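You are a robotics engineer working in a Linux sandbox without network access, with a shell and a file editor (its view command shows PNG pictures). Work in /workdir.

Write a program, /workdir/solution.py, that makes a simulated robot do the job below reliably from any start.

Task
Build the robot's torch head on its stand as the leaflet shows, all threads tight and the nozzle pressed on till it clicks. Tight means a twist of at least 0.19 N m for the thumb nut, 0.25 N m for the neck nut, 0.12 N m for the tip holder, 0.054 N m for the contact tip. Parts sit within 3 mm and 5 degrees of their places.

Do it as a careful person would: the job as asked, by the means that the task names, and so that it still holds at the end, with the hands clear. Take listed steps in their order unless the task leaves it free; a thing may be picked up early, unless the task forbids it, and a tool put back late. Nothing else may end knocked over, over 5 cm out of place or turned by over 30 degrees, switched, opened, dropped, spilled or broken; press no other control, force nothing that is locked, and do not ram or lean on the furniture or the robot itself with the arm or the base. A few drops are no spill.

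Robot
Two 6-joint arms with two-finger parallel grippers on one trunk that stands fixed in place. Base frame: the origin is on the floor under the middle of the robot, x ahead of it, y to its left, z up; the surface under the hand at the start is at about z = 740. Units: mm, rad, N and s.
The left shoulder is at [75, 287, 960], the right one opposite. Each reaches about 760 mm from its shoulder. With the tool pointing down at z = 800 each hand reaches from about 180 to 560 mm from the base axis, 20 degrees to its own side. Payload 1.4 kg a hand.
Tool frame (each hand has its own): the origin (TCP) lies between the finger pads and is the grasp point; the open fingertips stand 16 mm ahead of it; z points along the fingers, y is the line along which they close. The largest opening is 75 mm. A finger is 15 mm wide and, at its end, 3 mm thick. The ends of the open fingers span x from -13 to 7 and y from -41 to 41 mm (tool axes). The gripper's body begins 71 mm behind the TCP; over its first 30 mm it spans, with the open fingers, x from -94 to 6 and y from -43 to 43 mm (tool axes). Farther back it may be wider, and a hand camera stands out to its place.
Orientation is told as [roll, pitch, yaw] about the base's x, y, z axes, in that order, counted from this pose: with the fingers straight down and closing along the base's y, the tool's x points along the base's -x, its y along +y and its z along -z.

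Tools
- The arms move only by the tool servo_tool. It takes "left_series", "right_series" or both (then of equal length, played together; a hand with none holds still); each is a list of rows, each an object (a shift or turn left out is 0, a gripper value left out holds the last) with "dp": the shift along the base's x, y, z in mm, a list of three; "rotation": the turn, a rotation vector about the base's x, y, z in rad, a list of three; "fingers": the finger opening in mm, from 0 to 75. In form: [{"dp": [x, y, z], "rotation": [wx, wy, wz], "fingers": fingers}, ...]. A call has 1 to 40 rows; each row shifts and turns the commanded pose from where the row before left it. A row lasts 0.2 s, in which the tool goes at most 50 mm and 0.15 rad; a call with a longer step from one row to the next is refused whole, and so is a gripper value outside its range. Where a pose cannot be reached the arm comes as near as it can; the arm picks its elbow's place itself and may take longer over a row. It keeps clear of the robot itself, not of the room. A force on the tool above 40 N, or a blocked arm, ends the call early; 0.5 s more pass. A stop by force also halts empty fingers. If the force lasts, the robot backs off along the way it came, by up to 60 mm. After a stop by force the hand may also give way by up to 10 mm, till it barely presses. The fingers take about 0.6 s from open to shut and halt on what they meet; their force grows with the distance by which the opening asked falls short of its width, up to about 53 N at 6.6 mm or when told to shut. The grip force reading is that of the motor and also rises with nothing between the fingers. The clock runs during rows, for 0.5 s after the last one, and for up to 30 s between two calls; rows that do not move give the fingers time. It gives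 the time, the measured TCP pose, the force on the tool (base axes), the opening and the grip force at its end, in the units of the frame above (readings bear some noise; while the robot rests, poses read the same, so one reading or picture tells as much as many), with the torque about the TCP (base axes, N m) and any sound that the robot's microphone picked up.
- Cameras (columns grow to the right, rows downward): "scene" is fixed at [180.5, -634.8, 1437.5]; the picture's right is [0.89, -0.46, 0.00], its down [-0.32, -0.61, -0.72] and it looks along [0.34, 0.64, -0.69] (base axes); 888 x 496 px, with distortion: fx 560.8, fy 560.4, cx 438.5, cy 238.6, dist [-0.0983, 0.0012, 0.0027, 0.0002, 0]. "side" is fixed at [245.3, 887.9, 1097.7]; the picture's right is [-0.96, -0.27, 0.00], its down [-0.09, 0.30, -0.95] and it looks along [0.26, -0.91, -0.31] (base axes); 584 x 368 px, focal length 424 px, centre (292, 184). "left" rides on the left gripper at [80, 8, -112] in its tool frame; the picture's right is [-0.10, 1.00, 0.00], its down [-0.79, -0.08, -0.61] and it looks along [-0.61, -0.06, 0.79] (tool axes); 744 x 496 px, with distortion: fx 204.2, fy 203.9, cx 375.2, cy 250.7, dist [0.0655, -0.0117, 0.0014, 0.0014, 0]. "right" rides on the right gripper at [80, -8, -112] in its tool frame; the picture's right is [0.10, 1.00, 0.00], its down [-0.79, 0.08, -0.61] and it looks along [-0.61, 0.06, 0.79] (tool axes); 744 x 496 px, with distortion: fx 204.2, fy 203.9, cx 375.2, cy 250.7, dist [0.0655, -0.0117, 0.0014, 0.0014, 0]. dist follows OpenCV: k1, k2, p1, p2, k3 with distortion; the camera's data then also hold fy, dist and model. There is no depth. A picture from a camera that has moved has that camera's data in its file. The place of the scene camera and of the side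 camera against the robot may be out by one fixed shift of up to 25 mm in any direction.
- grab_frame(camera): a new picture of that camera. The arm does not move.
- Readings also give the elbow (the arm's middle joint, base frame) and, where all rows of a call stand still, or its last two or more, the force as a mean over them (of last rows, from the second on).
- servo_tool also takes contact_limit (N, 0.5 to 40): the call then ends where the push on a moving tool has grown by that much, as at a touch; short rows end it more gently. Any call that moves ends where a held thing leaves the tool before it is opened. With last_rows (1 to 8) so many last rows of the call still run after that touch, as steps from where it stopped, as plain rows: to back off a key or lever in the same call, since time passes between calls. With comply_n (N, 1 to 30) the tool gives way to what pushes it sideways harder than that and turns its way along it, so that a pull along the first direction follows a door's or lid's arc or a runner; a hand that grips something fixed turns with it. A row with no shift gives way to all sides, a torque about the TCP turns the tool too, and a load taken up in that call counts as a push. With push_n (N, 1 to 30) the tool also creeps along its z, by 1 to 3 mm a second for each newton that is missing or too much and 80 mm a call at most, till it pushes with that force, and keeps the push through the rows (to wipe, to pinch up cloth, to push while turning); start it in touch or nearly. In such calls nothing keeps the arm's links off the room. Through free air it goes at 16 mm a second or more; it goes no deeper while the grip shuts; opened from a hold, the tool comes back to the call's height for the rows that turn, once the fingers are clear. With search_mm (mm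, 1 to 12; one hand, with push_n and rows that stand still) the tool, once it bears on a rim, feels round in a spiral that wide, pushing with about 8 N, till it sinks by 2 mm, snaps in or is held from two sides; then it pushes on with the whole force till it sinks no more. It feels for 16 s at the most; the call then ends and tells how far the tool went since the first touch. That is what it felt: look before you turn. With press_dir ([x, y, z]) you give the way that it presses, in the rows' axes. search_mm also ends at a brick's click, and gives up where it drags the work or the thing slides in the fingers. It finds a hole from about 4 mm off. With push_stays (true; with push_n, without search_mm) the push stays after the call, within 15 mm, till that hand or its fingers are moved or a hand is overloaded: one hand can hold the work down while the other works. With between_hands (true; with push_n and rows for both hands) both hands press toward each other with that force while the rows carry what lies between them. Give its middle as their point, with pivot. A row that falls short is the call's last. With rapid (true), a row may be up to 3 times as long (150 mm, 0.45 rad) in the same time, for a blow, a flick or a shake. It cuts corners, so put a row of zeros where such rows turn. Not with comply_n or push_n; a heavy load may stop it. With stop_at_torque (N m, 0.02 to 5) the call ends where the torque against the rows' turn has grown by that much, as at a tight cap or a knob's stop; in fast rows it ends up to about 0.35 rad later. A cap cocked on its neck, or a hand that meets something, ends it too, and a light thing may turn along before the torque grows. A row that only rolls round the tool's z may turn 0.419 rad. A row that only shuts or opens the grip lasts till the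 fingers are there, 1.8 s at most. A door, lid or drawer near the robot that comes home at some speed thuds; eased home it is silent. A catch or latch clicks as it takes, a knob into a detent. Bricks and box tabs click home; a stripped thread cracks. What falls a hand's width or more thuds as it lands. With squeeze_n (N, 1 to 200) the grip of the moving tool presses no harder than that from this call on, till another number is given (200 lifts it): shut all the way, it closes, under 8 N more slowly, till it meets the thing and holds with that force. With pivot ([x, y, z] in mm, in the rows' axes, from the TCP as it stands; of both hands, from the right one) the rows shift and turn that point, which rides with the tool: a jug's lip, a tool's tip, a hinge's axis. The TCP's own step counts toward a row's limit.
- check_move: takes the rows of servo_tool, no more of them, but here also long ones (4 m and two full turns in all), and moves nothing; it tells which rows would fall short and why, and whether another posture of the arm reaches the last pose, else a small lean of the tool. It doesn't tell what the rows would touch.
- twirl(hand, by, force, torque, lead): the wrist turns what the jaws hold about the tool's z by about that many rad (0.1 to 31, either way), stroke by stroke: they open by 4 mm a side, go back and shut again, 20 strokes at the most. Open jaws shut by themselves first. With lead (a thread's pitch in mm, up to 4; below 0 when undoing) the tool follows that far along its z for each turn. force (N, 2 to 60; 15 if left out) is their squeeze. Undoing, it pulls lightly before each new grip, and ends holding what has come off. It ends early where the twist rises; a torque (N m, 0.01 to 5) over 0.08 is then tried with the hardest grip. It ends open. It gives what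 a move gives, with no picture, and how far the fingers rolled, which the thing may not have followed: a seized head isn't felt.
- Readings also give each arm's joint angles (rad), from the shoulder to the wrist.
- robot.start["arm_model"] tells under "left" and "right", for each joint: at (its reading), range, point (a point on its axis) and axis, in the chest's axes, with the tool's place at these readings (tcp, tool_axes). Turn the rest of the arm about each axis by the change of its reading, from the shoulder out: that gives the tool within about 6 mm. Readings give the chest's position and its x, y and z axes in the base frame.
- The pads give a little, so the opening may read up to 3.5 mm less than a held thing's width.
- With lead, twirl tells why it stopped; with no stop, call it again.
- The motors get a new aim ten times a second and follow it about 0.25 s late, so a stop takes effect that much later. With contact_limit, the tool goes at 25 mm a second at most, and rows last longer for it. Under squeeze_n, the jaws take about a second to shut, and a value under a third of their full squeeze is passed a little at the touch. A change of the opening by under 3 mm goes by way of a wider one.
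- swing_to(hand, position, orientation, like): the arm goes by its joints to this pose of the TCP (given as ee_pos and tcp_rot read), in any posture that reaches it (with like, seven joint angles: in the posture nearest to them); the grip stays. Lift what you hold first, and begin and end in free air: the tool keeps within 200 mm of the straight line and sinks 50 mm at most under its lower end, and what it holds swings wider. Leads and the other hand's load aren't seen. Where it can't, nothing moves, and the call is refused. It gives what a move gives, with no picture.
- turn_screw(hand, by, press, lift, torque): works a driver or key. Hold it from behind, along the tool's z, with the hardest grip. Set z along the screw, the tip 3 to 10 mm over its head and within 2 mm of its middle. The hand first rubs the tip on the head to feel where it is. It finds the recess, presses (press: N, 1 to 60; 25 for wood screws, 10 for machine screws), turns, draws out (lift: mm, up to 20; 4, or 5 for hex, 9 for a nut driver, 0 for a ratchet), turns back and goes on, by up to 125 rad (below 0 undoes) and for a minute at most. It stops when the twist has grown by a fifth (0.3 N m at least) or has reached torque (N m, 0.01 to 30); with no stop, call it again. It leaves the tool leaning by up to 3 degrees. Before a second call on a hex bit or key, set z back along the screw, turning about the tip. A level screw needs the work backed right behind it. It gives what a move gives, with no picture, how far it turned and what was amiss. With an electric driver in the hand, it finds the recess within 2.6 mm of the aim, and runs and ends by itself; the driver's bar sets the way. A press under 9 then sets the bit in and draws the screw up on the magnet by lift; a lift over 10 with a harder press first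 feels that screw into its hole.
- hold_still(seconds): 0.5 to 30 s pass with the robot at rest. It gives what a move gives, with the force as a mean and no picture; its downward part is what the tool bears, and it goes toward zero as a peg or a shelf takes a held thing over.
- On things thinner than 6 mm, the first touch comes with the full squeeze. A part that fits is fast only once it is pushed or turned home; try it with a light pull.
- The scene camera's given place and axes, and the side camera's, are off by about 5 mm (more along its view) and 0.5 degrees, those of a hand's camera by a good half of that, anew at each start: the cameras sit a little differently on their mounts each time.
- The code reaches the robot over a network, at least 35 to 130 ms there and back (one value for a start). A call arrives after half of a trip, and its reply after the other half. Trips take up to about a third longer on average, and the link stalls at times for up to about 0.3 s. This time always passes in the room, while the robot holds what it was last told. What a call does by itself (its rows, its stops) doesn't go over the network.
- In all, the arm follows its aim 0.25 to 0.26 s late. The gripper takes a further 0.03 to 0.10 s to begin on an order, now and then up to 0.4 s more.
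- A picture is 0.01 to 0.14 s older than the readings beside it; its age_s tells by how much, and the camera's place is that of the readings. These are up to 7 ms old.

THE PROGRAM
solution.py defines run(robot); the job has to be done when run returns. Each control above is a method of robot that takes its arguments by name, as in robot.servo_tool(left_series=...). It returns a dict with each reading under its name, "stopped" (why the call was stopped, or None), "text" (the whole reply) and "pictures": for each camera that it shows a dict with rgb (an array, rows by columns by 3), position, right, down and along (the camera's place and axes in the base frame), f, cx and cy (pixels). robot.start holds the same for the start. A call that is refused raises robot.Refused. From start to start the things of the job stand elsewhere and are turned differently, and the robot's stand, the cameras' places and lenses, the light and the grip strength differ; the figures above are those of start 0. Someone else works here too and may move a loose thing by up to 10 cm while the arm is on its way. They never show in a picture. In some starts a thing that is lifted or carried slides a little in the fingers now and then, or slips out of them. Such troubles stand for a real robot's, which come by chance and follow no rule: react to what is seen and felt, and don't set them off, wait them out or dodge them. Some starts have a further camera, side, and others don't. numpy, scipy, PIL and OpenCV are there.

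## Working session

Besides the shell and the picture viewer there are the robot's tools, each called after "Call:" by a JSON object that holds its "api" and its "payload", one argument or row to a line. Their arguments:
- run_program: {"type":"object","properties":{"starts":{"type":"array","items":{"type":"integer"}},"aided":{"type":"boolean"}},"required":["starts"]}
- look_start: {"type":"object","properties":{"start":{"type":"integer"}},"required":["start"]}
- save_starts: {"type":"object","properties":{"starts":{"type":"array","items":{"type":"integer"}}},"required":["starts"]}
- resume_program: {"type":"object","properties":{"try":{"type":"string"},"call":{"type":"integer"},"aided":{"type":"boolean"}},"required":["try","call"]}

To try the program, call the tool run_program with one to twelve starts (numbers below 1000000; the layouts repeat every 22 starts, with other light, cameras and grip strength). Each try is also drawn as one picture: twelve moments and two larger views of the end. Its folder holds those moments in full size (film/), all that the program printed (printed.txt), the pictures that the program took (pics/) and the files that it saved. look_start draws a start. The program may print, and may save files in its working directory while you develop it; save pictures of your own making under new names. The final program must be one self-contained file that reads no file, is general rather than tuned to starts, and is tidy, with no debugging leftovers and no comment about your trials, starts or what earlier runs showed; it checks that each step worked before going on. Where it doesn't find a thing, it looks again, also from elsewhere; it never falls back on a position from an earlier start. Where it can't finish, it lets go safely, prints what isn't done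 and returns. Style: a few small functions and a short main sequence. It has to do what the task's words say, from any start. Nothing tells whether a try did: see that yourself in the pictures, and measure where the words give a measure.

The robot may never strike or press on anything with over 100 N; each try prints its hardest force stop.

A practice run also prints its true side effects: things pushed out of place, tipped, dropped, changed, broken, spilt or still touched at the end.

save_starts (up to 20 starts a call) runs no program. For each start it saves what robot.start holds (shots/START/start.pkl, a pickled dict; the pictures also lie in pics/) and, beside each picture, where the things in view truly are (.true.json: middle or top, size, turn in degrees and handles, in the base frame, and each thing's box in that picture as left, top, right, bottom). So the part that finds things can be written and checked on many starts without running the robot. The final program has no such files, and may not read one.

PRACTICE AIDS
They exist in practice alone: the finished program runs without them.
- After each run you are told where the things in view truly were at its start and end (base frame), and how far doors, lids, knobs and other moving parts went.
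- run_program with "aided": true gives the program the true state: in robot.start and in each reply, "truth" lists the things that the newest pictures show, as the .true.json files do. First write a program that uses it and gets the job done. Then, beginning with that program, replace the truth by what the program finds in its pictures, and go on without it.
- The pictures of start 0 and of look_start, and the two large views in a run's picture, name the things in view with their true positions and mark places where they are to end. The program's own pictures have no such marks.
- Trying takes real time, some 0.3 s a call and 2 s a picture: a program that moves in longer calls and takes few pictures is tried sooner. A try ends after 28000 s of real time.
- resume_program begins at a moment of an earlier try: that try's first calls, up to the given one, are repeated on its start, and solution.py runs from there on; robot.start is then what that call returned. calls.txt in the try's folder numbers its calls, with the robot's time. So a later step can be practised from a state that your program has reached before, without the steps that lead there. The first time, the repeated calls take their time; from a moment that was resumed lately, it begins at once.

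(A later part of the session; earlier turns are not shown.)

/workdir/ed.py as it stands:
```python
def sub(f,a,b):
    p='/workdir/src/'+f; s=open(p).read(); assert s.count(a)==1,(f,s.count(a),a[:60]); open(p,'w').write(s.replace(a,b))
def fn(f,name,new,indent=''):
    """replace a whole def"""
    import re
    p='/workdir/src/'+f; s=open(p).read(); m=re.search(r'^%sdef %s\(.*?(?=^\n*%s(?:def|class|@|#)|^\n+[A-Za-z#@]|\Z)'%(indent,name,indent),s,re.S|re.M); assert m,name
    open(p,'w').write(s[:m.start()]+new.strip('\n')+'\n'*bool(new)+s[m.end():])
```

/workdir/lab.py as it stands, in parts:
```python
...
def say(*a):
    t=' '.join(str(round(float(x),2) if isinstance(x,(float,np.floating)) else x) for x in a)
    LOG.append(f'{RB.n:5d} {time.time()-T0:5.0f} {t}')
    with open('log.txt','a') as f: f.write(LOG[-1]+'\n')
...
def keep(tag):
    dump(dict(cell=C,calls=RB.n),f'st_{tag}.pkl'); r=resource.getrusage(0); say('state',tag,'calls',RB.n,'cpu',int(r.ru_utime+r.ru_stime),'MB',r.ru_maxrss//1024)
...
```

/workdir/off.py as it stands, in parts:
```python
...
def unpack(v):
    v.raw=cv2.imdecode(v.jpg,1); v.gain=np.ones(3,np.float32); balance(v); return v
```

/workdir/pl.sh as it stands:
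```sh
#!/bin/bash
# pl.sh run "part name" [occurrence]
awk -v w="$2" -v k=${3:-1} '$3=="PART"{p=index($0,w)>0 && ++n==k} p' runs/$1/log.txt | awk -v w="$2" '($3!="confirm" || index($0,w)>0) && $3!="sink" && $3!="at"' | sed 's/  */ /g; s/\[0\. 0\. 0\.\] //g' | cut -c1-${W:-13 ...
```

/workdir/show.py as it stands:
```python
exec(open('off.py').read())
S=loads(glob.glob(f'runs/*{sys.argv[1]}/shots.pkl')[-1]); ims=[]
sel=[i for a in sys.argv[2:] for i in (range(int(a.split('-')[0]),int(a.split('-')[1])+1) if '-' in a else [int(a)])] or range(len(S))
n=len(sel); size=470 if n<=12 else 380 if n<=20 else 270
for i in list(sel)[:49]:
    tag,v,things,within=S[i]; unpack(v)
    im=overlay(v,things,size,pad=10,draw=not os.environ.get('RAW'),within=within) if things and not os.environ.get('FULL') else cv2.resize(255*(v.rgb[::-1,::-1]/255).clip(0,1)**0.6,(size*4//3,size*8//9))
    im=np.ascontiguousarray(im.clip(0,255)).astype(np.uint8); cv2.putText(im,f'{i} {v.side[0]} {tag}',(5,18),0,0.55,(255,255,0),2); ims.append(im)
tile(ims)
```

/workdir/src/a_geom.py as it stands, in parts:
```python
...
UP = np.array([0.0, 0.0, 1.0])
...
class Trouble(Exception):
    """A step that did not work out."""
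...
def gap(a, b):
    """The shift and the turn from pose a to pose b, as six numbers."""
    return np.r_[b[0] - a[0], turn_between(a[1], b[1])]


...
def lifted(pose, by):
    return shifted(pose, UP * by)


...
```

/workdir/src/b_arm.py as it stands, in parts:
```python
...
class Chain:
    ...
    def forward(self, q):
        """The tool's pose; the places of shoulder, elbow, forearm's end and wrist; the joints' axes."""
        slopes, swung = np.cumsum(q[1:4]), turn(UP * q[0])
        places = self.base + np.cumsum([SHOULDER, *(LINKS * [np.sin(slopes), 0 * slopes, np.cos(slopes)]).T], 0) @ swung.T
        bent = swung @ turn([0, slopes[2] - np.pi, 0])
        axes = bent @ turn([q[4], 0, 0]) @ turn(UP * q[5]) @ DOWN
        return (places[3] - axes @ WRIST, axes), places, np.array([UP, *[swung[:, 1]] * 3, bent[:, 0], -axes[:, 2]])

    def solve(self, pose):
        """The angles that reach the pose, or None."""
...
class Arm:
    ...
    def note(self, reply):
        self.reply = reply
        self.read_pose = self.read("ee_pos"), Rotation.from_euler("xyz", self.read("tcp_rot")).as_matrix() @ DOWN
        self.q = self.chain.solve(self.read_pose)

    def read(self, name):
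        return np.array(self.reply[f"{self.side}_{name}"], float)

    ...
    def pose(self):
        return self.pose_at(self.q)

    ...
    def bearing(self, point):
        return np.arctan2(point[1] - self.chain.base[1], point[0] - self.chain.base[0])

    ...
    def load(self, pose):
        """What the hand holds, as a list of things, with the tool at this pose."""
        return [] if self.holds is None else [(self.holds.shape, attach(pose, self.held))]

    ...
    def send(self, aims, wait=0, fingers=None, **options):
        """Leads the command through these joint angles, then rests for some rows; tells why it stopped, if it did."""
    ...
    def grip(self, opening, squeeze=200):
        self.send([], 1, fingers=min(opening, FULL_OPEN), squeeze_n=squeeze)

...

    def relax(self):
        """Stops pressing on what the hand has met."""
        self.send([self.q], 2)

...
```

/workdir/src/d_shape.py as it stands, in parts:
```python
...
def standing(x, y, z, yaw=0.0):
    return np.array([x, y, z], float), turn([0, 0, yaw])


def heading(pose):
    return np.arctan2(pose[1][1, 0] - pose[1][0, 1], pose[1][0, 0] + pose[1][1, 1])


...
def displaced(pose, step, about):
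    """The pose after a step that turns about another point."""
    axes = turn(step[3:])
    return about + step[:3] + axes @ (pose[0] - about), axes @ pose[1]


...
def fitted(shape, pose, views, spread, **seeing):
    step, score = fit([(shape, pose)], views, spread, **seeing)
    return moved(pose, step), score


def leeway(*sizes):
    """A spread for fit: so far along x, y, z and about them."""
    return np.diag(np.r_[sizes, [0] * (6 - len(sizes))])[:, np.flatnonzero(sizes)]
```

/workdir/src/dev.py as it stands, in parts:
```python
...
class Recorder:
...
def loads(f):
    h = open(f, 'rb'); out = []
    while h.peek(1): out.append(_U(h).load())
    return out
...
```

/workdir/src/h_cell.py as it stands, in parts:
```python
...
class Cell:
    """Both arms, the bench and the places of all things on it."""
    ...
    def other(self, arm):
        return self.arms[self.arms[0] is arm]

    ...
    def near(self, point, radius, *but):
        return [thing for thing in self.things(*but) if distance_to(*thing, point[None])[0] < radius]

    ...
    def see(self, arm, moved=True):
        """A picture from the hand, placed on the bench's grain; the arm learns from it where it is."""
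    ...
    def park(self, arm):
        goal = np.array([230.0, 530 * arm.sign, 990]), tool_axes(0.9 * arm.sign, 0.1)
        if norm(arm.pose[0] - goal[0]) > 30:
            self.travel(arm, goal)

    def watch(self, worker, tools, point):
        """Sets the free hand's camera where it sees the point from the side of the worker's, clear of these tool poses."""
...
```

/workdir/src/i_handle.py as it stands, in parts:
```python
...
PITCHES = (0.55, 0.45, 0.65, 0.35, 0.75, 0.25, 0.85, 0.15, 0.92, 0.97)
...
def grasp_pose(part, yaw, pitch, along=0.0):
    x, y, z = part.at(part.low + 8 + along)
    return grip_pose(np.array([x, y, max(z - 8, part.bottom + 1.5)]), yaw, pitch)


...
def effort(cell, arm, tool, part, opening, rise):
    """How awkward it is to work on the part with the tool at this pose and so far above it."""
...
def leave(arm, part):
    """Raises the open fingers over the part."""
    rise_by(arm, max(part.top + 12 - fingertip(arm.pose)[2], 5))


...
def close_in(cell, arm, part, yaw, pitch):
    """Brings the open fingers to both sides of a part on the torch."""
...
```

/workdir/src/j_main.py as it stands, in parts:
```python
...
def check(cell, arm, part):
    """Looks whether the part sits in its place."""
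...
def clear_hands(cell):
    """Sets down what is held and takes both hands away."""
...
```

```bash
cd /workdir && cat ed.py && python3 - <<'E'
exec(open('ed.py').read())
sub('b_arm.py','''    def relax(self):
''','''    def bear(self, about, swing, drop):
        """Goes on downward, and turns the tool about a point."""
        goal = displaced(self.command, np.r_[-drop * UP, swing], self.command[0] + about - self.pose[0])
        if (q := self.chain.solve(goal)) is None:
            raise Trouble(f"the {self.side} arm is at the end of its reach")
        return self.send([q], 2)

    def relax(self):
''')
fn('i_handle.py','press','''def leaning(cell, arm, watcher, part):
    """Looks from two sides at a part on the torch; tells the turn that would set it upright."""
    views = [cell.see(hand) for hand in (arm, watcher) if hand]
    part.pose, score = fitted(*part.thing, views, leeway(0.5, 0.5, 1.5, 0.025, 0.025), others=cell.near(part.pose[0], 60, part))
    note("lean", views, [part.thing], None, score, np.r_[part.pose[0] - cell.seat(part)[0], part.pose[1][:, 2] * [1, 1, 0]])
    if score < 0.45:
        raise Trouble(f"the {part.name} is not on the torch")
    return np.cross(part.pose[1][:, 2], UP)


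def press(cell, part):
    """Grips the part, with the fingers as steep as they reach, and presses it down upright till it clicks or is borne."""
    seat, rise = cell.seat(part)[0], part.height - part.low + 10
    options = [(effort(cell, arm, grasp_pose(part, arm.bearing(seat), pitch), part, part.width + 16, rise) + 10 * pitch, arm, pitch)
               for arm, pitch in itertools.product(cell.arms, PITCHES)]
    _, arm, pitch = min(options, key=first)
    close_in(cell, arm, part, arm.bearing(seat), pitch)
    watcher, clicks = cell.watch(arm, [arm.pose], part.pose[0]), cell.clicks
    arm.grip(0)
    for step in range(17):
        swing = leaning(cell, arm, watcher, part)
        home = part.pose[0][2] < seat[2] + 2 and (clicks or not part.free)
        if step == 3 and home or arm.bear(part.pose[0], 0.6 * swing, 2.5 * (step > 2)):
            break
        say("press", pitch, arm.read("wrist_force"), np.degrees(gap(arm.read_pose, arm.command)[3:]))
        if cell.clicks > clicks or arm.read("wrist_force")[2] > 32:
            break
    arm.relax()
    arm.grip(part.width + 10)
    leaning(cell, arm, watcher, part)
    cell.park(cell.other(arm))
    leave(arm, part)
    if part.free and not cell.clicks:
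        raise Trouble(f"the {part.name} has not clicked")
    part.pose = standing(*seat, heading(part.pose))
    return arm
''',0)
E
tail -45 src/i_handle.py; grep -n "def watch" -A6 src/h_cell.py
```

```text
def sub(f,a,b):
    p='/workdir/src/'+f; s=open(p).read(); assert s.count(a)==1,(f,s.count(a),a[:60]); open(p,'w').write(s.replace(a,b))
def fn(f,name,new,indent=''):
    """replace a whole def"""
    import re
    p='/workdir/src/'+f; s=open(p).read(); m=re.search(r'^%sdef %s\(.*?(?=^\n*%s(?:def|class|@|#)|^\n+[A-Za-z#@]|\Z)'%(indent,name,indent),s,re.S|re.M); assert m,name
    open(p,'w').write(s[:m.start()]+new.strip('\n')+'\n'*bool(new)+s[m.end():])
    for arm, pitch in itertools.product(cell.arms, (0.35, 0.5, 0.65, 0.8)):
        yaws = arm.bearing(seat) + sweep(cell, arm, part, grasp_pose(part, arm.bearing(seat), pitch))
        above = lifted(grasp_pose(part, yaws.mean(), pitch), part.height - part.low + 10)
        if np.ptp(yaws) > 0.45 and arm.reach(above) is not None:
            options.append((np.ptp(yaws) - 0.5 * abs(pitch - 0.55) - 0.2 * cell.whim(), arm, pitch, yaws.mean(), np.ptp(yaws)))
    if not options:
        raise Trouble(f"no way to turn the {part.name}")
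    _, arm, pitch, middle, widest = max(options, key=first)
    say("screw", arm.side, pitch, middle, widest)
    close_in(cell, arm, part, middle, pitch)
    heights, stalls, angle = [measure(cell, arm, part, 2.5)], 0, widest
    while stalls < 3 and len(heights) < 70 and (len(heights) < 9 or heights[-9] - heights[-1] > 0.4):
        swivel(arm, part, pitch, middle + angle / 2)
        stalls = stalls + 1 if stroke(arm, part, pitch, middle + angle / 2, angle) else 0
        swivel(arm, part, pitch, middle)
        heights.append(measure(cell, arm, part, 0.6))
        slowed = heights[-1] < 1.5 and heights[-2] - heights[-1] < 0.06 * part.lead * angle
        angle = min(widest, 1.0) if stalls or slowed else widest
    leave(arm, part)
    if heights[-1] > 2:
        raise Trouble(f"the {part.name} does not turn down")
    return arm


def press(cell, part):
    """Grips the part, with the fingers as steep as they reach, and presses it down till it clicks or is borne."""
    seat, rise = cell.seat(part)[0], part.height - part.low + 10
    options = [(effort(cell, arm, grasp_pose(part, arm.bearing(seat), pitch), part, part.width + 16, rise) + 10 * pitch, arm, pitch)
               for arm, pitch in itertools.product(cell.arms, PITCHES)]
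    _, arm, pitch = min(options, key=first)
    close_in(cell, arm, part, arm.bearing(seat), pitch)
    if part.pose[0][2] > seat[2] + 2 or part.free and not cell.clicks:
        arm.grip(0)
        clicks, before = cell.clicks, arm.pose[0]
        for _ in range(14):
            if arm.nudge((0, 0), 2.5) or cell.clicks > clicks or arm.read("wrist_force")[2] > 32:
                break
            say("press", pitch, arm.pose[0] - before, arm.read("wrist_force"))
        arm.relax()
        arm.grip(part.width + 10)
    leave(arm, part)
    if part.free and not cell.clicks:
        raise Trouble(f"the {part.name} has not clicked")
    part.pose = seat, part.pose[1]
    return arm
124:    def watch(self, worker, tools, point):
125-        """Sets the free hand's camera where it sees the point from the side of the worker's, clear of these tool poses."""
126-        arm = self.other(worker)
127-        mount = arm.camera_pose(HOME, arm.errors)
128-        busy = np.vstack([np.vstack([coarse_balls(tool, worker.opening + 10), link_balls(worker, worker.reach(tool))])
129-                          for tool in tools])
130-        hiding = [(hand_shape(worker.opening), tools[0]), *self.near(point, 150)]Traceback (most recent call last):
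  File "<stdin>", line 12, in <module>
  File "<string>", line 6, in fn
AssertionError: press
```

```bash
cd /workdir && python3 - <<'E'
exec(open('ed.py').read())
fn('i_handle.py','press','''def leaning(cell, arm, watcher, part):
    """Looks from two sides at a part on the torch; tells the turn that would set it upright."""
    views = [cell.see(hand) for hand in (arm, watcher) if hand]
    part.pose, score = fitted(*part.thing, views, leeway(0.5, 0.5, 1.5, 0.025, 0.025), others=cell.near(part.pose[0], 60, part))
    note("lean", views, [part.thing], None, score, np.r_[part.pose[0] - cell.seat(part)[0], part.pose[1][:, 2] * [1, 1, 0]])
    if score < 0.45:
        raise Trouble(f"the {part.name} is not on the torch")
    return np.cross(part.pose[1][:, 2], UP)


def press(cell, part):
    """Grips the part, with the fingers as steep as they reach, and presses it down upright till it clicks or is borne."""
    seat, rise = cell.seat(part)[0], part.height - part.low + 10
    options = [(effort(cell, arm, grasp_pose(part, arm.bearing(seat), pitch), part, part.width + 16, rise) + 10 * pitch, arm, pitch)
               for arm, pitch in itertools.product(cell.arms, PITCHES)]
    _, arm, pitch = min(options, key=first)
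    close_in(cell, arm, part, arm.bearing(seat), pitch)
    watcher, clicks = cell.watch(arm, [arm.pose], part.pose[0]), cell.clicks
    arm.grip(0)
    for step in range(17):
        swing = leaning(cell, arm, watcher, part)
        home = part.pose[0][2] < seat[2] + 2 and (clicks or not part.free)
        if step == 3 and home or arm.bear(part.pose[0], 0.6 * swing, 2.5 * (step > 2)):
            break
        say("press", pitch, arm.read("wrist_force"), np.degrees(gap(arm.read_pose, arm.command)[3:]))
        if cell.clicks > clicks or arm.read("wrist_force")[2] > 32:
            break
    arm.relax()
    arm.grip(part.width + 10)
    leaning(cell, arm, watcher, part)
    cell.park(cell.other(arm))
    leave(arm, part)
    if part.free and not cell.clicks:
        raise Trouble(f"the {part.name} has not clicked")
    part.pose = standing(*seat, heading(part.pose))
    return arm
''')
E
grep -n "def bear" src/b_arm.py
cat > exp_noz.py <<'E'
_install, _leaning = install, leaning
AIM=np.zeros(3)
def leaning(cell,arm,watcher,part): return _leaning(cell,arm,watcher,part)+AIM
def install(cell,part):
    say('PART',part.name); ok=_install(cell,part); keep(cell.parts.index(part)+1); return ok
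def run(robot):
    global RB,C,AIM
    RB=Recorder(robot); C=Cell(RB)
    try:
        for part in C.parts:
            if not install(C,part): break
        else:
            part.done=False
            for aim in ([0,-0.05,0],[0,0,0]):
                say('PART test',aim); AIM=np.array(aim,float); press(C,part)
            check(C,next(a for a in C.arms if a.pose[0][0]>350),part)
    except Exception: print(traceback.format_exc()[-700:]); say(traceback.format_exc())
    clear_hands(C)
    print('NOT DONE',[p.name for p in C.parts if not p.done],LOG[-1][:60])
E
./mk.sh exp_noz.py; cat dry.py | head -60
```

```text
109:    def bearing(self, point):
189:    def bear(self, about, swing, drop):
"""kinematic dry run of the planner: dry.py layouts..."""
exec(open('off.py').read())
INFO=[]; CUR=['']
def say(*a):
    if os.environ.get('V'): print('   ',*[round(float(x),2) if isinstance(x,(float,np.floating)) else x for x in a])
    if a[0]=='watcher' and a[1] is None: INFO.append('nowatch')
    if a[0]=='plan' and a[1]>8: INFO.append(f'{CUR[0][-6:]}:{a[1]:.0f}')
    if a[0]=='screw' and a[4]<1.5: INFO.append(f'sweep{a[4]:.1f}')
def note(*a,**k): pass
def state(*a): pass
def extra(r): return []
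ROWS=[0]
def send(s,aims,wait=0,fingers=None,**k):
    if len(aims): s.q=aims[-1]
    ROWS[0]+=len(aims)+wait
    if fingers is not None: s.reply=dict(s.reply); s.reply[s.side+'_opening']=fingers if fingers else s.W
Arm.W=0; Arm.send=send; STICKING*=0; Arm.settle=lambda s,g,**k:s.go(g); Arm.nudge=lambda *a:'x'
def spot(cell,arm,part,*a,**k): arm.W=part.width-1
def find_roll(*a): pass
Cell.gauge=lambda *a,**k:0.6; Cell.see=lambda *a:None
def lower(cell,arm,watcher,goal,*a,**k): arm.go(attach(goal,inverse(arm.held)))
def measure(cell,arm,part,l): part.pose=cell.seat(part); arm.W=part.width-1; return 0
def stroke(*a): return True
def sink(arm,axis,floor,*a): arm.go(lifted(arm.pose,floor+(2 if floor<740 else 0)-arm.foot[2]))
def survey(C): raise Trouble("dragged")
LEAF={0:(714,-71,0),1:(643,102,.16),2:(710,10,.07),3:(688,6,.17),4:(678,-11,.07),5:(703,27,.05),6:(704,-35,0),7:(696,106,-.1),8:(709,2,.03),9:(690,157,-.07),10:(671,22,.02),11:(716,31,.28),14:(680,0,-.05),16:(715,-130,-.03),19:(680,40,-.07),20:(672,35,-.05)}
def cell_for(s):
    C=load('/workdir/runs/043_start46/st_0.pkl')['cell']; C.leaflet,C.stand,C.rack,*C.parts=C.all=kit(); C.dice=np.random.default_rng(0); C.daring=0
    for a in C.arms: a.clicks=1
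    for t in truth(s):
        if t['name'] in SHAPES and t['name']!='leaflet':
            part=[p for p in C.parts if p.name==t['name'] and p.pose is None][0]
            part.pose=standing(*t['centre'][:2],t['foot_top_z'][0],np.radians(t['yaw']))
    n=C.parts[5].pose[0]
    for k,d in((C.stand,[-80,155]),(C.rack,[0,-60])): k.pose=standing(*(n[:2]+d),740,-np.pi/2)
    if C.parts[7].pose is None: C.parts[7].pose=standing(*C.rack.pose[0][:2],744)
    x,y,a=LEAF.get(s,(690,n[1]+120,0)); C.leaflet.pose=standing(x,y,740,a); C.stand.done=True
    return C
if __name__=='__main__':
  for s in map(int,sys.argv[1:]):
    C=cell_for(s); t=time.time(); ROWS[0]=0; INFO.clear()
    for part in C.parts:
        CUR[0]=part.name
        try: fit_part(C,part)
        except Trouble as e:
            INFO.append(f'{part.name}: {e}'); part.pose=C.seat(part); part.done=True
            for a in C.arms: a.holds=a.held=None; a.q=a.reach((np.array([230.0,530*a.sign,990]),tool_axes(0.9*a.sign,0.1)))
    print(s,round(time.time()-t),ROWS[0],*[k for k,_ in itertools.groupby(INFO)],sep=' | ',flush=True)
```

```bash
cd /workdir && sed -i 's/def bear(self/def push(self/' src/b_arm.py && sed -i 's/arm\.bear(/arm.push(/' src/i_handle.py && sed -i 's/^def find_roll(\*a): pass/def find_roll(*a): pass\ndef leaning(*a): return np.array([0.01,0,0])\nArm.push=lambda *a:"x"/' dry.py && python3 dry.py 0 4 18 && cat > t71.py <<'E'
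exec(open('off.py').read())
C=load('runs/055_start114/st_12.pkl')['cell']; noz=C.parts[-1]; seat=C.seat(noz); S=loads('runs/055_start114/shots.pkl')
def note(*a): print(a[0],a[4:])
it=iter([unpack(S[262][1]),unpack(S[263][1])]); C.see=lambda a: next(it)
noz.pose=lifted(seat,7)
t=time.time(); print(np.degrees(leaning(C,C.arms[1],C.arms[0],noz)),time.time()-t)
a=C.arms[0]; a.send=lambda q,w: print(gap(a.command,a.chain.forward(q[0])[0]))
a.push(a.pose[0]-[0,0,40],np.array([0,0.05,0]),2.5)
E
python3 t71.py; ./mk.sh exp_noz.py
```

```text
0 | 24 | 5140
4 | 23 | 4734
18 | 23 | 4824
lean (np.float64(0.6689371020588654), array([ 1.21, -0.24,  9.68, -0.01, -0.01,  0.  ]))
[-0.65  0.7   0.  ] 0.24318718910217285
[ 2.    0.   -2.55  0.    0.05 -0.  ]
```

Call:
{"api": "run_program", "payload": {
  "starts": [136,150,151,152,149,141,170,133]
}}

```text
start 136: the program ran to its end; ended at 3019 s after 1345 calls; force stops 0; side effects: none; picture: runs/056_start136/film.png
truly, at the start (base frame, mm): insulating plate middle [256.0, 155.0, 745.0], turned -17.0 degrees; torch body middle [361.0, -1.0, 766.0], turned 35.0 degrees; rubber boot middle [303.0, 286.0, 755.0], turned -141.0 degrees; torch neck middle [570.0, -205.0, 808.0], turned -90.0 degrees; wire liner middle [570.0, -265.0, 768.0], turned -90.0 degrees; insulator sleeve middle [435.0, -204.0, 747.0], turned -179.0 degrees; gas diffuser middle [605.0, 48.0, 746.0], turned -51.0 degrees; thumb nut middle [567.0, 258.0, 749.0], turned 134.0 degrees; thumb nut middle [488.0, 372.0, 749.0], turned 118.0 degrees; neck nut middle [508.0, -424.0, 749.0], turned 114.0 degrees; tip holder middle [606.0, -21.0, 758.0], turned 175.0 degrees; contact tip middle [570.0, -320.0, 791.0], turned -90.0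 degrees; gas nozzle middle [654.0, -330.0, 777.0], turned 32.0 degrees
truly, at the end (base frame, mm): insulating plate middle [490.0, -50.0, 773.0], turned -91.0 degrees; torch body middle [490.0, -49.0, 804.0], turned 90.0 degrees; rubber boot middle [491.0, -49.0, 801.0], turned -168.0 degrees; torch neck middle [490.0, -49.0, 856.0], turned -89.0 degrees; wire liner middle [490.0, -49.0, 886.0], turned -37.0 degrees; insulator sleeve middle [490.0, -49.0, 883.0], turned -154.0 degrees; gas diffuser middle [490.0, -50.0, 919.0], turned -61.0 degrees; thumb nut middle [490.0, 0.0, 795.0], turned 69.0 degrees; thumb nut middle [490.0, -100.0, 795.0], turned 2.0 degrees; neck nut middle [490.0, -49.0, 829.0], turned 145.0 degrees; tip holder middle [490.0, -49.0, 908.0], turned 147.0 degrees; contact tip middle [490.0, -49.0, 934.0], turned -55.0 degrees; gas nozzle middle [490.0, -49.0, 917.0], turned 74.0 degrees
wire liner: the wire liner is not in the fingers as it was
NOT DONE []  1343  2882 rests gas nozzle [-0.27  0.71 -0.91  0.    0.

start 150: the program ran to its end; ended at 3230 s after 1545 calls; force stops 0; side effects: none; picture: runs/056_start150/film.png
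truly, at the start (base frame, mm): insulating plate middle [369.0, 170.0, 745.0], turned -132.0 degrees; torch body middle [490.0, 444.0, 766.0], turned 102.0 degrees; rubber boot middle [576.0, 177.0, 755.0], turned -37.0 degrees; torch neck middle [570.0, -55.0, 808.0], turned -90.0 degrees; wire liner middle [570.0, -115.0, 768.0], turned -90.0 degrees; insulator sleeve middle [430.0, -72.0, 747.0], turned -25.0 degrees; gas diffuser middle [394.0, -235.0, 746.0], turned 144.0 degrees; thumb nut middle [522.0, 303.0, 749.0], turned -44.0 degrees; thumb nut middle [399.0, 350.0, 749.0], turned 3.0 degrees; neck nut middle [622.0, -293.0, 749.0], turned -37.0 degrees; tip holder middle [444.0, -120.0, 758.0], turned 121.0 degrees; contact tip middle [570.0, -170.0, 791.0], turned -90.0 degrees; gas nozzle middle [376.0, 24.0, 777.0], turned -14.0 degrees
truly, at the end (base frame, mm): insulating plate middle [490.0, 101.0, 773.0], turned -90.0 degrees; torch body middle [491.0, 99.0, 804.0], turned 90.0 degrees; rubber boot middle [491.0, 99.0, 801.0], turned -82.0 degrees; torch neck middle [490.0, 99.0, 856.0], turned -89.0 degrees; insulator sleeve middle [491.0, 100.0, 883.0], turned -17.0 degrees; thumb nut middle [490.0, 150.0, 795.0], turned -113.0 degrees; thumb nut middle [490.0, 50.0, 795.0], turned -98.0 degrees; neck nut middle [491.0, 99.0, 829.0], turned -15.0 degrees; tip holder middle [490.0, 99.0, 908.0], turned 108.0 degrees; contact tip middle [490.0, 99.0, 934.0], turned -55.0 degrees; gas nozzle middle [490.0, 99.0, 917.0], turned 8.0 degrees
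wire liner: the wire liner is not in the fingers as it was
wire liner: the wire liner is not in the fingers as it was
NOT DONE []  1543  3148 rests gas nozzle [ 0.1  -0.73  0.28  0.    0.

start 151: the program ran to its end; ended at 3130 s after 1375 calls; force stops 0; side effects: none; picture: runs/056_start151/film.png
truly, at the start (base frame, mm): insulating plate middle [662.0, 500.0, 745.0], turned 0.0 degrees; torch body middle [262.0, 385.0, 766.0], turned -91.0 degrees; rubber boot middle [533.0, 256.0, 755.0], turned 141.0 degrees; torch neck middle [570.0, -105.0, 808.0], turned -90.0 degrees; wire liner middle [570.0, -165.0, 768.0], turned -90.0 degrees; insulator sleeve middle [577.0, -302.0, 747.0], turned 25.0 degrees; gas diffuser middle [398.0, 9.0, 746.0], turned -58.0 degrees; thumb nut middle [250.0, 285.0, 749.0], turned 17.0 degrees; thumb nut middle [607.0, 140.0, 749.0], turned 45.0 degrees; neck nut middle [364.0, 139.0, 749.0], turned 111.0 degrees; tip holder middle [516.0, 188.0, 758.0], turned 98.0 degrees; contact tip middle [570.0, -220.0, 791.0], turned -90.0 degrees; gas nozzle middle [468.0, -197.0, 777.0], turned -80.0 degrees
truly, at the end (base frame, mm): insulating plate middle [490.0, 49.0, 773.0], turned -90.0 degrees; torch body middle [490.0, 49.0, 804.0], turned -90.0 degrees; rubber boot middle [491.0, 49.0, 801.0], turned 113.0 degrees; torch neck middle [490.0, 50.0, 856.0], turned -90.0 degrees; insulator sleeve middle [490.0, 50.0, 883.0], turned 64.0 degrees; gas diffuser middle [490.0, 49.0, 919.0], turned -52.0 degrees; thumb nut middle [490.0, 0.0, 795.0], turned -17.0 degrees; thumb nut middle [490.0, 100.0, 795.0], turned -9.0 degrees; neck nut middle [490.0, 49.0, 829.0], turned 97.0 degrees; tip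 holder middle [490.0, 50.0, 908.0], turned 71.0 degrees; contact tip middle [490.0, 50.0, 934.0], turned -55.0 degrees; gas nozzle middle [490.0, 50.0, 917.0], turned -61.0 degrees
NOT DONE []  1373  3018 rests gas nozzle [ 0.3  -0.58 -0.16  0.    0.

start 152: the program ran to its end; ended at 2994 s after 1342 calls; force stops 0; side effects: none; picture: runs/056_start152/film.png
truly, at the start (base frame, mm): insulating plate middle [618.0, 204.0, 745.0], turned -91.0 degrees; torch body middle [445.0, 325.0, 766.0], turned -137.0 degrees; rubber boot middle [532.0, 514.0, 755.0], turned 26.0 degrees; torch neck middle [570.0, -5.0, 808.0], turned -90.0 degrees; wire liner middle [570.0, -65.0, 768.0], turned -90.0 degrees; insulator sleeve middle [558.0, 91.0, 747.0], turned 24.0 degrees; gas diffuser middle [419.0, -16.0, 746.0], turned -157.0 degrees; thumb nut middle [713.0, 337.0, 749.0], turned -136.0 degrees; thumb nut middle [467.0, 593.0, 749.0], turned -29.0 degrees; neck nut middle [451.0, -141.0, 749.0], turned -133.0 degrees; tip holder middle [396.0, 144.0, 758.0], turned -7.0 degrees; contact tip middle [570.0, -120.0, 791.0], turned -90.0 degrees; gas nozzle middle [383.0, -75.0, 777.0], turned -39.0 degrees
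truly, at the end (base frame, mm): insulating plate middle [490.0, 149.0, 773.0], turned -90.0 degrees; torch body middle [491.0, 150.0, 804.0], turned -90.0 degrees; rubber boot middle [491.0, 150.0, 801.0], turned -38.0 degrees; torch neck middle [491.0, 150.0, 856.0], turned -89.0 degrees; insulator sleeve middle [491.0, 150.0, 883.0], turned -20.0 degrees; thumb nut middle [490.0, 200.0, 795.0], turned 172.0 degrees; thumb nut middle [490.0, 100.0, 795.0], turned -147.0 degrees; neck nut middle [491.0, 150.0, 829.0], turned -114.0 degrees; tip holder middle [491.0, 150.0, 908.0], turned -18.0 degrees; contact tip middle [491.0, 150.0, 934.0], turned -73.0 degrees; gas nozzle middle [490.0, 150.0, 917.0], turned -17.0 degrees
NOT DONE []  1340  2906 rests gas nozzle [ 0.47 -0.24 -0.5   0.    0.

start 149: the program ran to its end; ended at 2930 s after 1368 calls; force stops 0; side effects: none; picture: runs/056_start149/film.png
truly, at the start (base frame, mm): insulating plate middle [629.0, 333.0, 745.0], turned 96.0 degrees; torch body middle [462.0, 560.0, 766.0], turned -104.0 degrees; rubber boot middle [682.0, 502.0, 755.0], turned 158.0 degrees; torch neck middle [570.0, -5.0, 808.0], turned -90.0 degrees; wire liner middle [570.0, -65.0, 768.0], turned -90.0 degrees; insulator sleeve middle [435.0, -98.0, 747.0], turned 168.0 degrees; gas diffuser middle [409.0, 155.0, 746.0], turned -54.0 degrees; thumb nut middle [324.0, 395.0, 749.0], turned 166.0 degrees; thumb nut middle [354.0, 202.0, 749.0], turned 5.0 degrees; neck nut middle [387.0, 99.0, 749.0], turned -127.0 degrees; tip holder middle [626.0, 97.0, 758.0], turned 77.0 degrees; contact tip middle [570.0, -120.0, 791.0], turned -90.0 degrees; gas nozzle middle [423.0, -214.0, 777.0], turned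 -121.0 degrees
truly, at the end (base frame, mm): insulating plate middle [491.0, 150.0, 773.0], turned 90.0 degrees; torch body middle [491.0, 150.0, 804.0], turned -90.0 degrees; rubber boot middle [491.0, 150.0, 801.0], turned 96.0 degrees; torch neck middle [491.0, 150.0, 856.0], turned -88.0 degrees; insulator sleeve middle [491.0, 150.0, 883.0], turned -166.0 degrees; thumb nut middle [490.0, 100.0, 795.0], turned 50.0 degrees; thumb nut middle [490.0, 200.0, 795.0], turned -46.0 degrees; neck nut middle [491.0, 150.0, 829.0], turned -105.0 degrees; tip holder middle [491.0, 150.0, 908.0], turned 102.0 degrees; contact tip middle [491.0, 150.0, 934.0], turned -71.0 degrees; gas nozzle middle [491.0, 150.0, 917.0], turned -97.0 degrees
NOT DONE []  1366  2842 rests gas nozzle [ 0.69 -0.23 -0.11  0.    0.

start 141: the program ran to its end; ended at 3096 s after 1421 calls; force stops 0; side effects: none; picture: runs/056_start141/film.png
truly, at the start (base frame, mm): insulating plate middle [396.0, 327.0, 745.0], turned -78.0 degrees; torch body middle [425.0, 550.0, 766.0], turned -118.0 degrees; rubber boot middle [618.0, 135.0, 755.0], turned 172.0 degrees; torch neck middle [570.0, -5.0, 808.0], turned -90.0 degrees; wire liner middle [570.0, -65.0, 768.0], turned -90.0 degrees; insulator sleeve middle [404.0, 1.0, 747.0], turned -108.0 degrees; gas diffuser middle [488.0, -261.0, 746.0], turned 110.0 degrees; thumb nut middle [550.0, 330.0, 749.0], turned 47.0 degrees; thumb nut middle [752.0, 565.0, 749.0], turned -175.0 degrees; neck nut middle [483.0, 294.0, 749.0], turned -139.0 degrees; tip holder middle [521.0, -12.0, 758.0], turned 161.0 degrees; contact tip middle [570.0, -120.0, 791.0], turned -90.0 degrees; gas nozzle middle [378.0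, -182.0, 777.0], turned 0.0 degrees
truly, at the end (base frame, mm): insulating plate middle [490.0, 149.0, 773.0], turned -90.0 degrees; torch body middle [491.0, 150.0, 804.0], turned -90.0 degrees; rubber boot middle [491.0, 151.0, 801.0], turned -108.0 degrees; torch neck middle [491.0, 150.0, 856.0], turned -89.0 degrees; insulator sleeve middle [491.0, 150.0, 883.0], turned -87.0 degrees; thumb nut middle [490.0, 100.0, 795.0], turned -34.0 degrees; thumb nut middle [490.0, 200.0, 795.0], turned 99.0 degrees; neck nut middle [491.0, 150.0, 829.0], turned -170.0 degrees; tip holder middle [491.0, 150.0, 908.0], turned 131.0 degrees; contact tip middle [491.0, 150.0, 934.0], turned -73.0 degrees; gas nozzle middle [490.0, 150.0, 917.0], turned 36.0 degrees
rubber boot: the rubber boot is not where it was
NOT DONE []  1419  2933 rests gas nozzle [ 0.3  -0.21  0.01  0.    0.

start 170: the program ran to its end; ended at 3253 s after 1448 calls; force stops 0; side effects: none; picture: runs/056_start170/film.png
truly, at the start (base frame, mm): insulating plate middle [429.0, 226.0, 745.0], turned -87.0 degrees; torch body middle [618.0, 66.0, 766.0], turned 141.0 degrees; rubber boot middle [510.0, 433.0, 755.0], turned -27.0 degrees; torch neck middle [570.0, -205.0, 808.0], turned -90.0 degrees; insulator sleeve middle [395.0, -155.0, 747.0], turned 56.0 degrees; gas diffuser middle [571.0, -63.0, 746.0], turned 98.0 degrees; thumb nut middle [753.0, 214.0, 749.0], turned -18.0 degrees; thumb nut middle [624.0, 351.0, 749.0], turned 79.0 degrees; neck nut middle [393.0, 42.0, 749.0], turned -117.0 degrees; tip holder middle [408.0, -234.0, 758.0], turned 163.0 degrees; contact tip middle [570.0, -320.0, 791.0], turned -90.0 degrees; gas nozzle middle [317.0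, -77.0, 777.0], turned 124.0 degrees
truly, at the end (base frame, mm): insulating plate middle [491.0, -50.0, 773.0], turned -90.0 degrees; torch body middle [490.0, -51.0, 804.0], turned 90.0 degrees; rubber boot middle [491.0, -51.0, 801.0], turned -76.0 degrees; torch neck middle [490.0, -51.0, 856.0], turned -89.0 degrees; insulator sleeve middle [490.0, -51.0, 883.0], turned 69.0 degrees; gas diffuser middle [491.0, -51.0, 919.0], turned 53.0 degrees; thumb nut middle [490.0, 0.0, 795.0], turned -72.0 degrees; thumb nut middle [490.0, -100.0, 795.0], turned 60.0 degrees; neck nut middle [490.0, -51.0, 829.0], turned -133.0 degrees; tip holder middle [490.0, -51.0, 908.0], turned 167.0 degrees; gas nozzle middle [490.0, -51.0, 917.0], turned 109.0 degrees
insulator sleeve: the insulator sleeve is not where it was
NOT DONE []  1446  3127 rests gas nozzle [ 0.31  0.35 -1.15  0.    0.

start 133: the program ran to its end; ended at 4948 s after 1822 calls; force stops 0; side effects: th nozzle on the floor; picture: runs/056_start133/film.png
truly, at the start (base frame, mm): insulating plate middle [475.0, 368.0, 745.0], turned 146.0 degrees; torch body middle [327.0, 175.0, 766.0], turned -180.0 degrees; rubber boot middle [632.0, 403.0, 755.0], turned -48.0 degrees; torch neck middle [570.0, -5.0, 808.0], turned -90.0 degrees; wire liner middle [570.0, -65.0, 768.0], turned -90.0 degrees; insulator sleeve middle [627.0, -253.0, 747.0], turned -39.0 degrees; gas diffuser middle [458.0, -205.0, 746.0], turned -44.0 degrees; thumb nut middle [442.0, 609.0, 749.0], turned 104.0 degrees; thumb nut middle [437.0, 548.0, 749.0], turned 64.0 degrees; neck nut middle [572.0, 130.0, 749.0], turned 114.0 degrees; tip holder middle [611.0, -176.0, 758.0], turned -105.0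 degrees; contact tip middle [570.0, -120.0, 791.0], turned -90.0 degrees; gas nozzle middle [430.0, 142.0, 777.0], turned 79.0 degrees; leaflet middle [738.0, 117.0, 873.0], turned -81.0 degrees
truly, at the end (base frame, mm): insulating plate middle [490.0, 149.0, 773.0], turned 90.0 degrees; torch body middle [491.0, 150.0, 804.0], turned -90.0 degrees; rubber boot middle [492.0, 149.0, 801.0], turned -59.0 degrees; torch neck middle [490.0, 149.0, 856.0], turned -89.0 degrees; insulator sleeve middle [491.0, 150.0, 883.0], turned 3.0 degrees; gas diffuser middle [491.0, 149.0, 919.0], turned -20.0 degrees; thumb nut middle [490.0, 100.0, 795.0], turned -33.0 degrees; thumb nut middle [490.0, 200.0, 795.0], turned -40.0 degrees; neck nut middle [491.0, 150.0, 829.0], turned 99.0 degrees; tip holder middle [490.0, 149.0, 908.0], turned -146.0 degrees; contact tip middle [490.0, 149.0, 934.0], turned -52.0 degrees; gas nozzle middle [407.0, 11.0, 15.0], turned 115.0 degrees
insulator sleeve: the insulator sleeve is not where it was
gas nozzle: the gas nozzle has left the fingers
gas nozzle: the gas nozzle is not to be seen
gas nozzle: the gas nozzle is not to be seen
gas nozzle: the gas nozzle is not to be seen
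gas nozzle: the gas nozzle is not to be seen
gas nozzle: the gas nozzle is not to be seen
gas nozzle: the gas nozzle is not to be seen
gas nozzle: the gas nozzle is not to be seen
NOT DONE ['gas nozzle']  1820  3794 state 13 calls 1820 cpu 402 MB 293
```

```bash
cd /workdir; N=32 W=170 ./pl.sh 056_start133 "gas nozzle"; for s in 136 150; do grep -n "PART gas" -A200 runs/056_start$s/log.txt | grep -E "lean|PART|snap|rests" | sed 's/  */ /g' | awk '{$1="";$2="";$3=""; print}' | cut -c1-70 | sed 's/\[(.*//' ; done
```

```text
 1185 2547 PART gas nozzle
 1185 2548 plan 1.78
 1185 2548 take gas nozzle left 0.09 0.65 0.65
 1189 2554 #258 spot 0.67 [ 0.54 -0.06 0. ] [(0.76,)]
 1192 2556 #259 spot 0.61 [0.22 0.21 0. ] [(0.68,)]
 1196 2559 opening 28.1 54.7
 1197 2560 #260 spot 0.56 [ 0.15 -0.12 0. ] [(0.7,)]
 1198 2562 !! stopped in row 14 (left hand): the held thing left the tool; the commanded pose is now the 
 1198 2562 TROUBLE the gas nozzle has left the fingers
 1199 2563 !! ['heard: thud']
 1241 2633 #261 survey 0 [(0.9,), (0.91,)]
 1241 2644 confirm gas nozzle None None None 0.48
 1285 2725 #278 survey2 0 [(0.9,), (0.91,)]
 1285 2740 confirm gas nozzle None None None 0.48
 1285 2740 TROUBLE the gas nozzle is not to be seen
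 1328 2808 #315 survey 0 [(0.89,), (0.91,)]
 1328 2818 confirm gas nozzle None None None 0.48
 1373 2914 #332 survey2 0 [(0.89,), (0.91,)]
 1373 2933 confirm gas nozzle None None None 0.48
 1373 2933 TROUBLE the gas nozzle is not to be seen
 1416 3008 #369 survey 0 [(0.89,), (0.9,)]
 1416 3017 confirm gas nozzle None None None 0.48
 1460 3096 #386 survey2 0 [(0.89,), (0.9,)]
 1460 3109 confirm gas nozzle None None None 0.48
 1460 3109 TROUBLE the gas nozzle is not to be seen
 1504 3178 #423 survey 0 [(0.9,), (0.91,)]
 1504 3189 confirm gas nozzle None None None 0.48
 1551 3270 #440 survey2 0 [(0.9,), (0.91,)]
 1551 3283 confirm gas nozzle None None None 0.48
 1551 3283 TROUBLE the gas nozzle is not to be seen
 1594 3355 #477 survey 0 [(0.9,), (0.91,)]
 1594 3365 confirm gas nozzle None None None 0.48
   PART gas diffuser
   rests gas diffuser [-0.28 -0.47 -0.06 0. 0. -1.77]
   PART contact tip
   rests contact tip [-0.12 0.07 -1.03 0. 0. 0.62]
   PART gas nozzle
   #258 lean 0.68 [-0.79 0.3 4.8 ] [-0.9 -0.4 0. ] 
   #260 lean 0.68 [-0.86 0.16 5. ] [-0.5 -0.1 0. ] 
   #262 lean 0.68 [-0.93 0.17 4.89] [-0.4 -0.1 0. ] 
   #264 lean 0.67 [-0.91 0.18 5.04] [0. 0.2 0. ] 
   #266 lean 0.67 [-0.99 0.22 5.07] [0.1 0.3 0. ] 
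   #268 lean 0.68 [-1.05 0.2 4.29] [-0.1 0.2 0. ] 
   #270 lean 0.67 [-1.1 0.26 3.8 ] [-0.3 0.1 0. ] 
   #272 lean 0.68 [-1.06 0.37 3.08] [-0.4 0. 0. ] 
   #274 lean 0.67 [-1.17 0.51 1.1 ] [-0.5 0. 0. ] 
   !! ['heard: snap']
   #276 lean 0.73 [-1.1 0.36 -0.64] [-0. -0. 0.] 
   rests gas nozzle [-0.12 0.49 -1.05 0. 0. -0.87]
   PART test [0, -0.05, 0]
   #280 lean 0.67 [-0.85 0.39 -0.76] [-0.3 -0.3 0. ] 
   #282 lean 0.68 [-0.9 0.34 -0.69] [-1.3 -0.6 0. ] 
   #284 lean 0.68 [-0.78 0.38 -0.78] [-2.1 0. 0. ] 
   #286 lean 0.68 [-0.8 0.33 -0.76] [-2.7 -0.1 0. ] 
   #288 lean 0.73 [-0.73 0.32 -0.85] [-2.8 0. 0. ] 
   PART test [0, 0, 0]
   #291 lean 0.67 [-0.85 0.61 -0.97] [-2.5 -0.9 0. ] 
   #293 lean 0.67 [-0.88 0.42 -0.72] [-1.4 -0.2 0. ] 
   #295 lean 0.68 [-0.9 0.44 -0.67] [-0.9 -0. 0. ] 
   #297 lean 0.68 [-0.86 0.42 -0.75] [-0.4 0. 0. ] 
   #299 lean 0.71 [-0.91 0.2 -0.86] [-0.2 0. 0. ] 
   rests gas nozzle [-0.27 0.71 -0.91 0. 0. 0. ]
   PART gas diffuser
   rests gas diffuser [ 0.55 -0.36 0.27 0. 0. -0.88]
   PART contact tip
   rests contact tip [-0.07 -0.2 -0.04 0. 0. 0.6 ]
   PART gas nozzle
   #311 lean 0.66 [-0.95 -0.05 5.73] [-2.5 0.9 0. ] 
   #313 lean 0.67 [-1. 0.02 5.86] [-1. 0.1 0. ] 
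   #315 lean 0.67 [-1.13 0.01 5.93] [-0.2 -0.3 0. ] 
   #317 lean 0.67 [-1.04 0.01 5.93] [ 0.1 -0.1 0. ] 
   #319 lean 0.67 [-1.18 0.04 5.31] [-0.1 0. 0. ] 
   #321 lean 0.67 [-1.17 0.08 4.94] [0. 0.1 0. ] 
   #323 lean 0.67 [-1.14 -0.05 3.96] [-0.1 0.1 0. ] 
   #325 lean 0.67 [-1.19 -0.04 3.38] [-0.1 0.2 0. ] 
   #327 lean 0.67 [-1.27 0.13 1.97] [-0.1 0.1 0. ] 
   !! ['heard: snap']
   #329 lean 0.71 [-1.21 -0.06 -0.76] [-0.1 0.2 0. ] 
   rests gas nozzle [ 0.24 -0.52 -1.02 0. 0. -1.17]
   PART test [0, -0.05, 0]
   #333 lean 0.66 [-0.71 -0.22 -0.74] [-0.9 0.5 0. ] 
   #335 lean 0.66 [-0.98 -0.09 -0.53] [-1.5 0.3 0. ] 
   #337 lean 0.66 [-0.94 -0.06 -0.32] [-2. 0.1 0. ] 
   #339 lean 0.66 [-0.88 -0.08 -0.3 ] [-2.5 0.2 0. ] 
   #341 lean 0.7 [-0.75 -0.09 -0.29] [-2.6 0.3 0. ] 
   PART test [0, 0, 0]
   #344 lean 0.67 [-0.84 -0.42 -0.31] [-2.4 0.8 0. ] 
   #346 lean 0.66 [-0.88 -0.18 -0.2 ] [-1.2 0.2 0. ] 
   #348 lean 0.67 [-0.87 -0.04 -0.14] [-0.5 -0.1 0. ] 
   #350 lean 0.67 [-0.91 -0.12 0.18] [-0. -0.4 0. ] 
   #352 lean 0.71 [-1.02 -0.05 -0. ] [ 0.4 -0.5 0. ] 
   rests gas nozzle [ 0.1 -0.73 0.28 0. 0. -0. ]
```

```bash
cd /workdir; sed -n 1196,1203p runs/056_start133/calls.txt | cut -c1-200; python3 show.py 056_start133 258 259 260; for s in 151 152 149 141 170; do grep "PART gas nozzle" -A200 runs/056_start$s/log.txt | grep -E "lean|PART test" | awk '/PART/{print p} {p=$0} END{print p}' | sed 's/  */ /g; s/\[(.*//' | cut -d' ' -f5- | tr '\n' '|'; echo; done
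```

```text
1196 2820.2 s servo_tool
1197 2820.3 s grab_frame
1198 2823.8 s servo_tool
1199 2824.9 s servo_tool
1200 2826.2 s servo_tool
1201 2829.2 s servo_tool
1202 2830.4 s servo_tool
1203 2831.4 s servo_tool
lean 0.7 [-0.2 0.04 0.7 ] [-1.6 -3.1 0. ] |lean 0.69 [-1.18 0.77 0.14] [-2. -1. 0.] |lean 0.72 [-0.18 -0.02 -0.4 ] [-0.2 -0.2 0. ] |
lean 0.69 [-1.18 0.56 0.13] [-0.1 -0.1 0. ] |lean 0.69 [-1.14 0.63 0.29] [-2.5 0. 0. ] |lean 0.7 [-1.15 0.66 0.14] [-0.1 -0.3 0. ] |
lean 0.7 [-0.97 0.08 -0.23] [-0.5 -0. 0. ] |lean 0.69 [-0.82 0.06 0.19] [-2.6 0.3 0. ] |lean 0.7 [-0.73 -0. 0.16] [0. 0.3 0. ] |
lean 0.7 [-0.53 0.1 0.11] [-0.2 0.1 0. ] |lean 0.7 [-0.61 0.22 0.33] [-2.7 0.1 0. ] |lean 0.72 [-0.06 -0.11 0.18] [-0.2 0. 0. ] |
lean 0.71 [ 0.19 0.31 -0.96] [0.3 0.1 0. ] |lean 0.69 [ 0.35 0.11 -0.58] [-2.6 -0.2 0. ] |lean 0.7 [ 0.12 0.3 -0.71] [-0.4 -0.4 0. ] |
```

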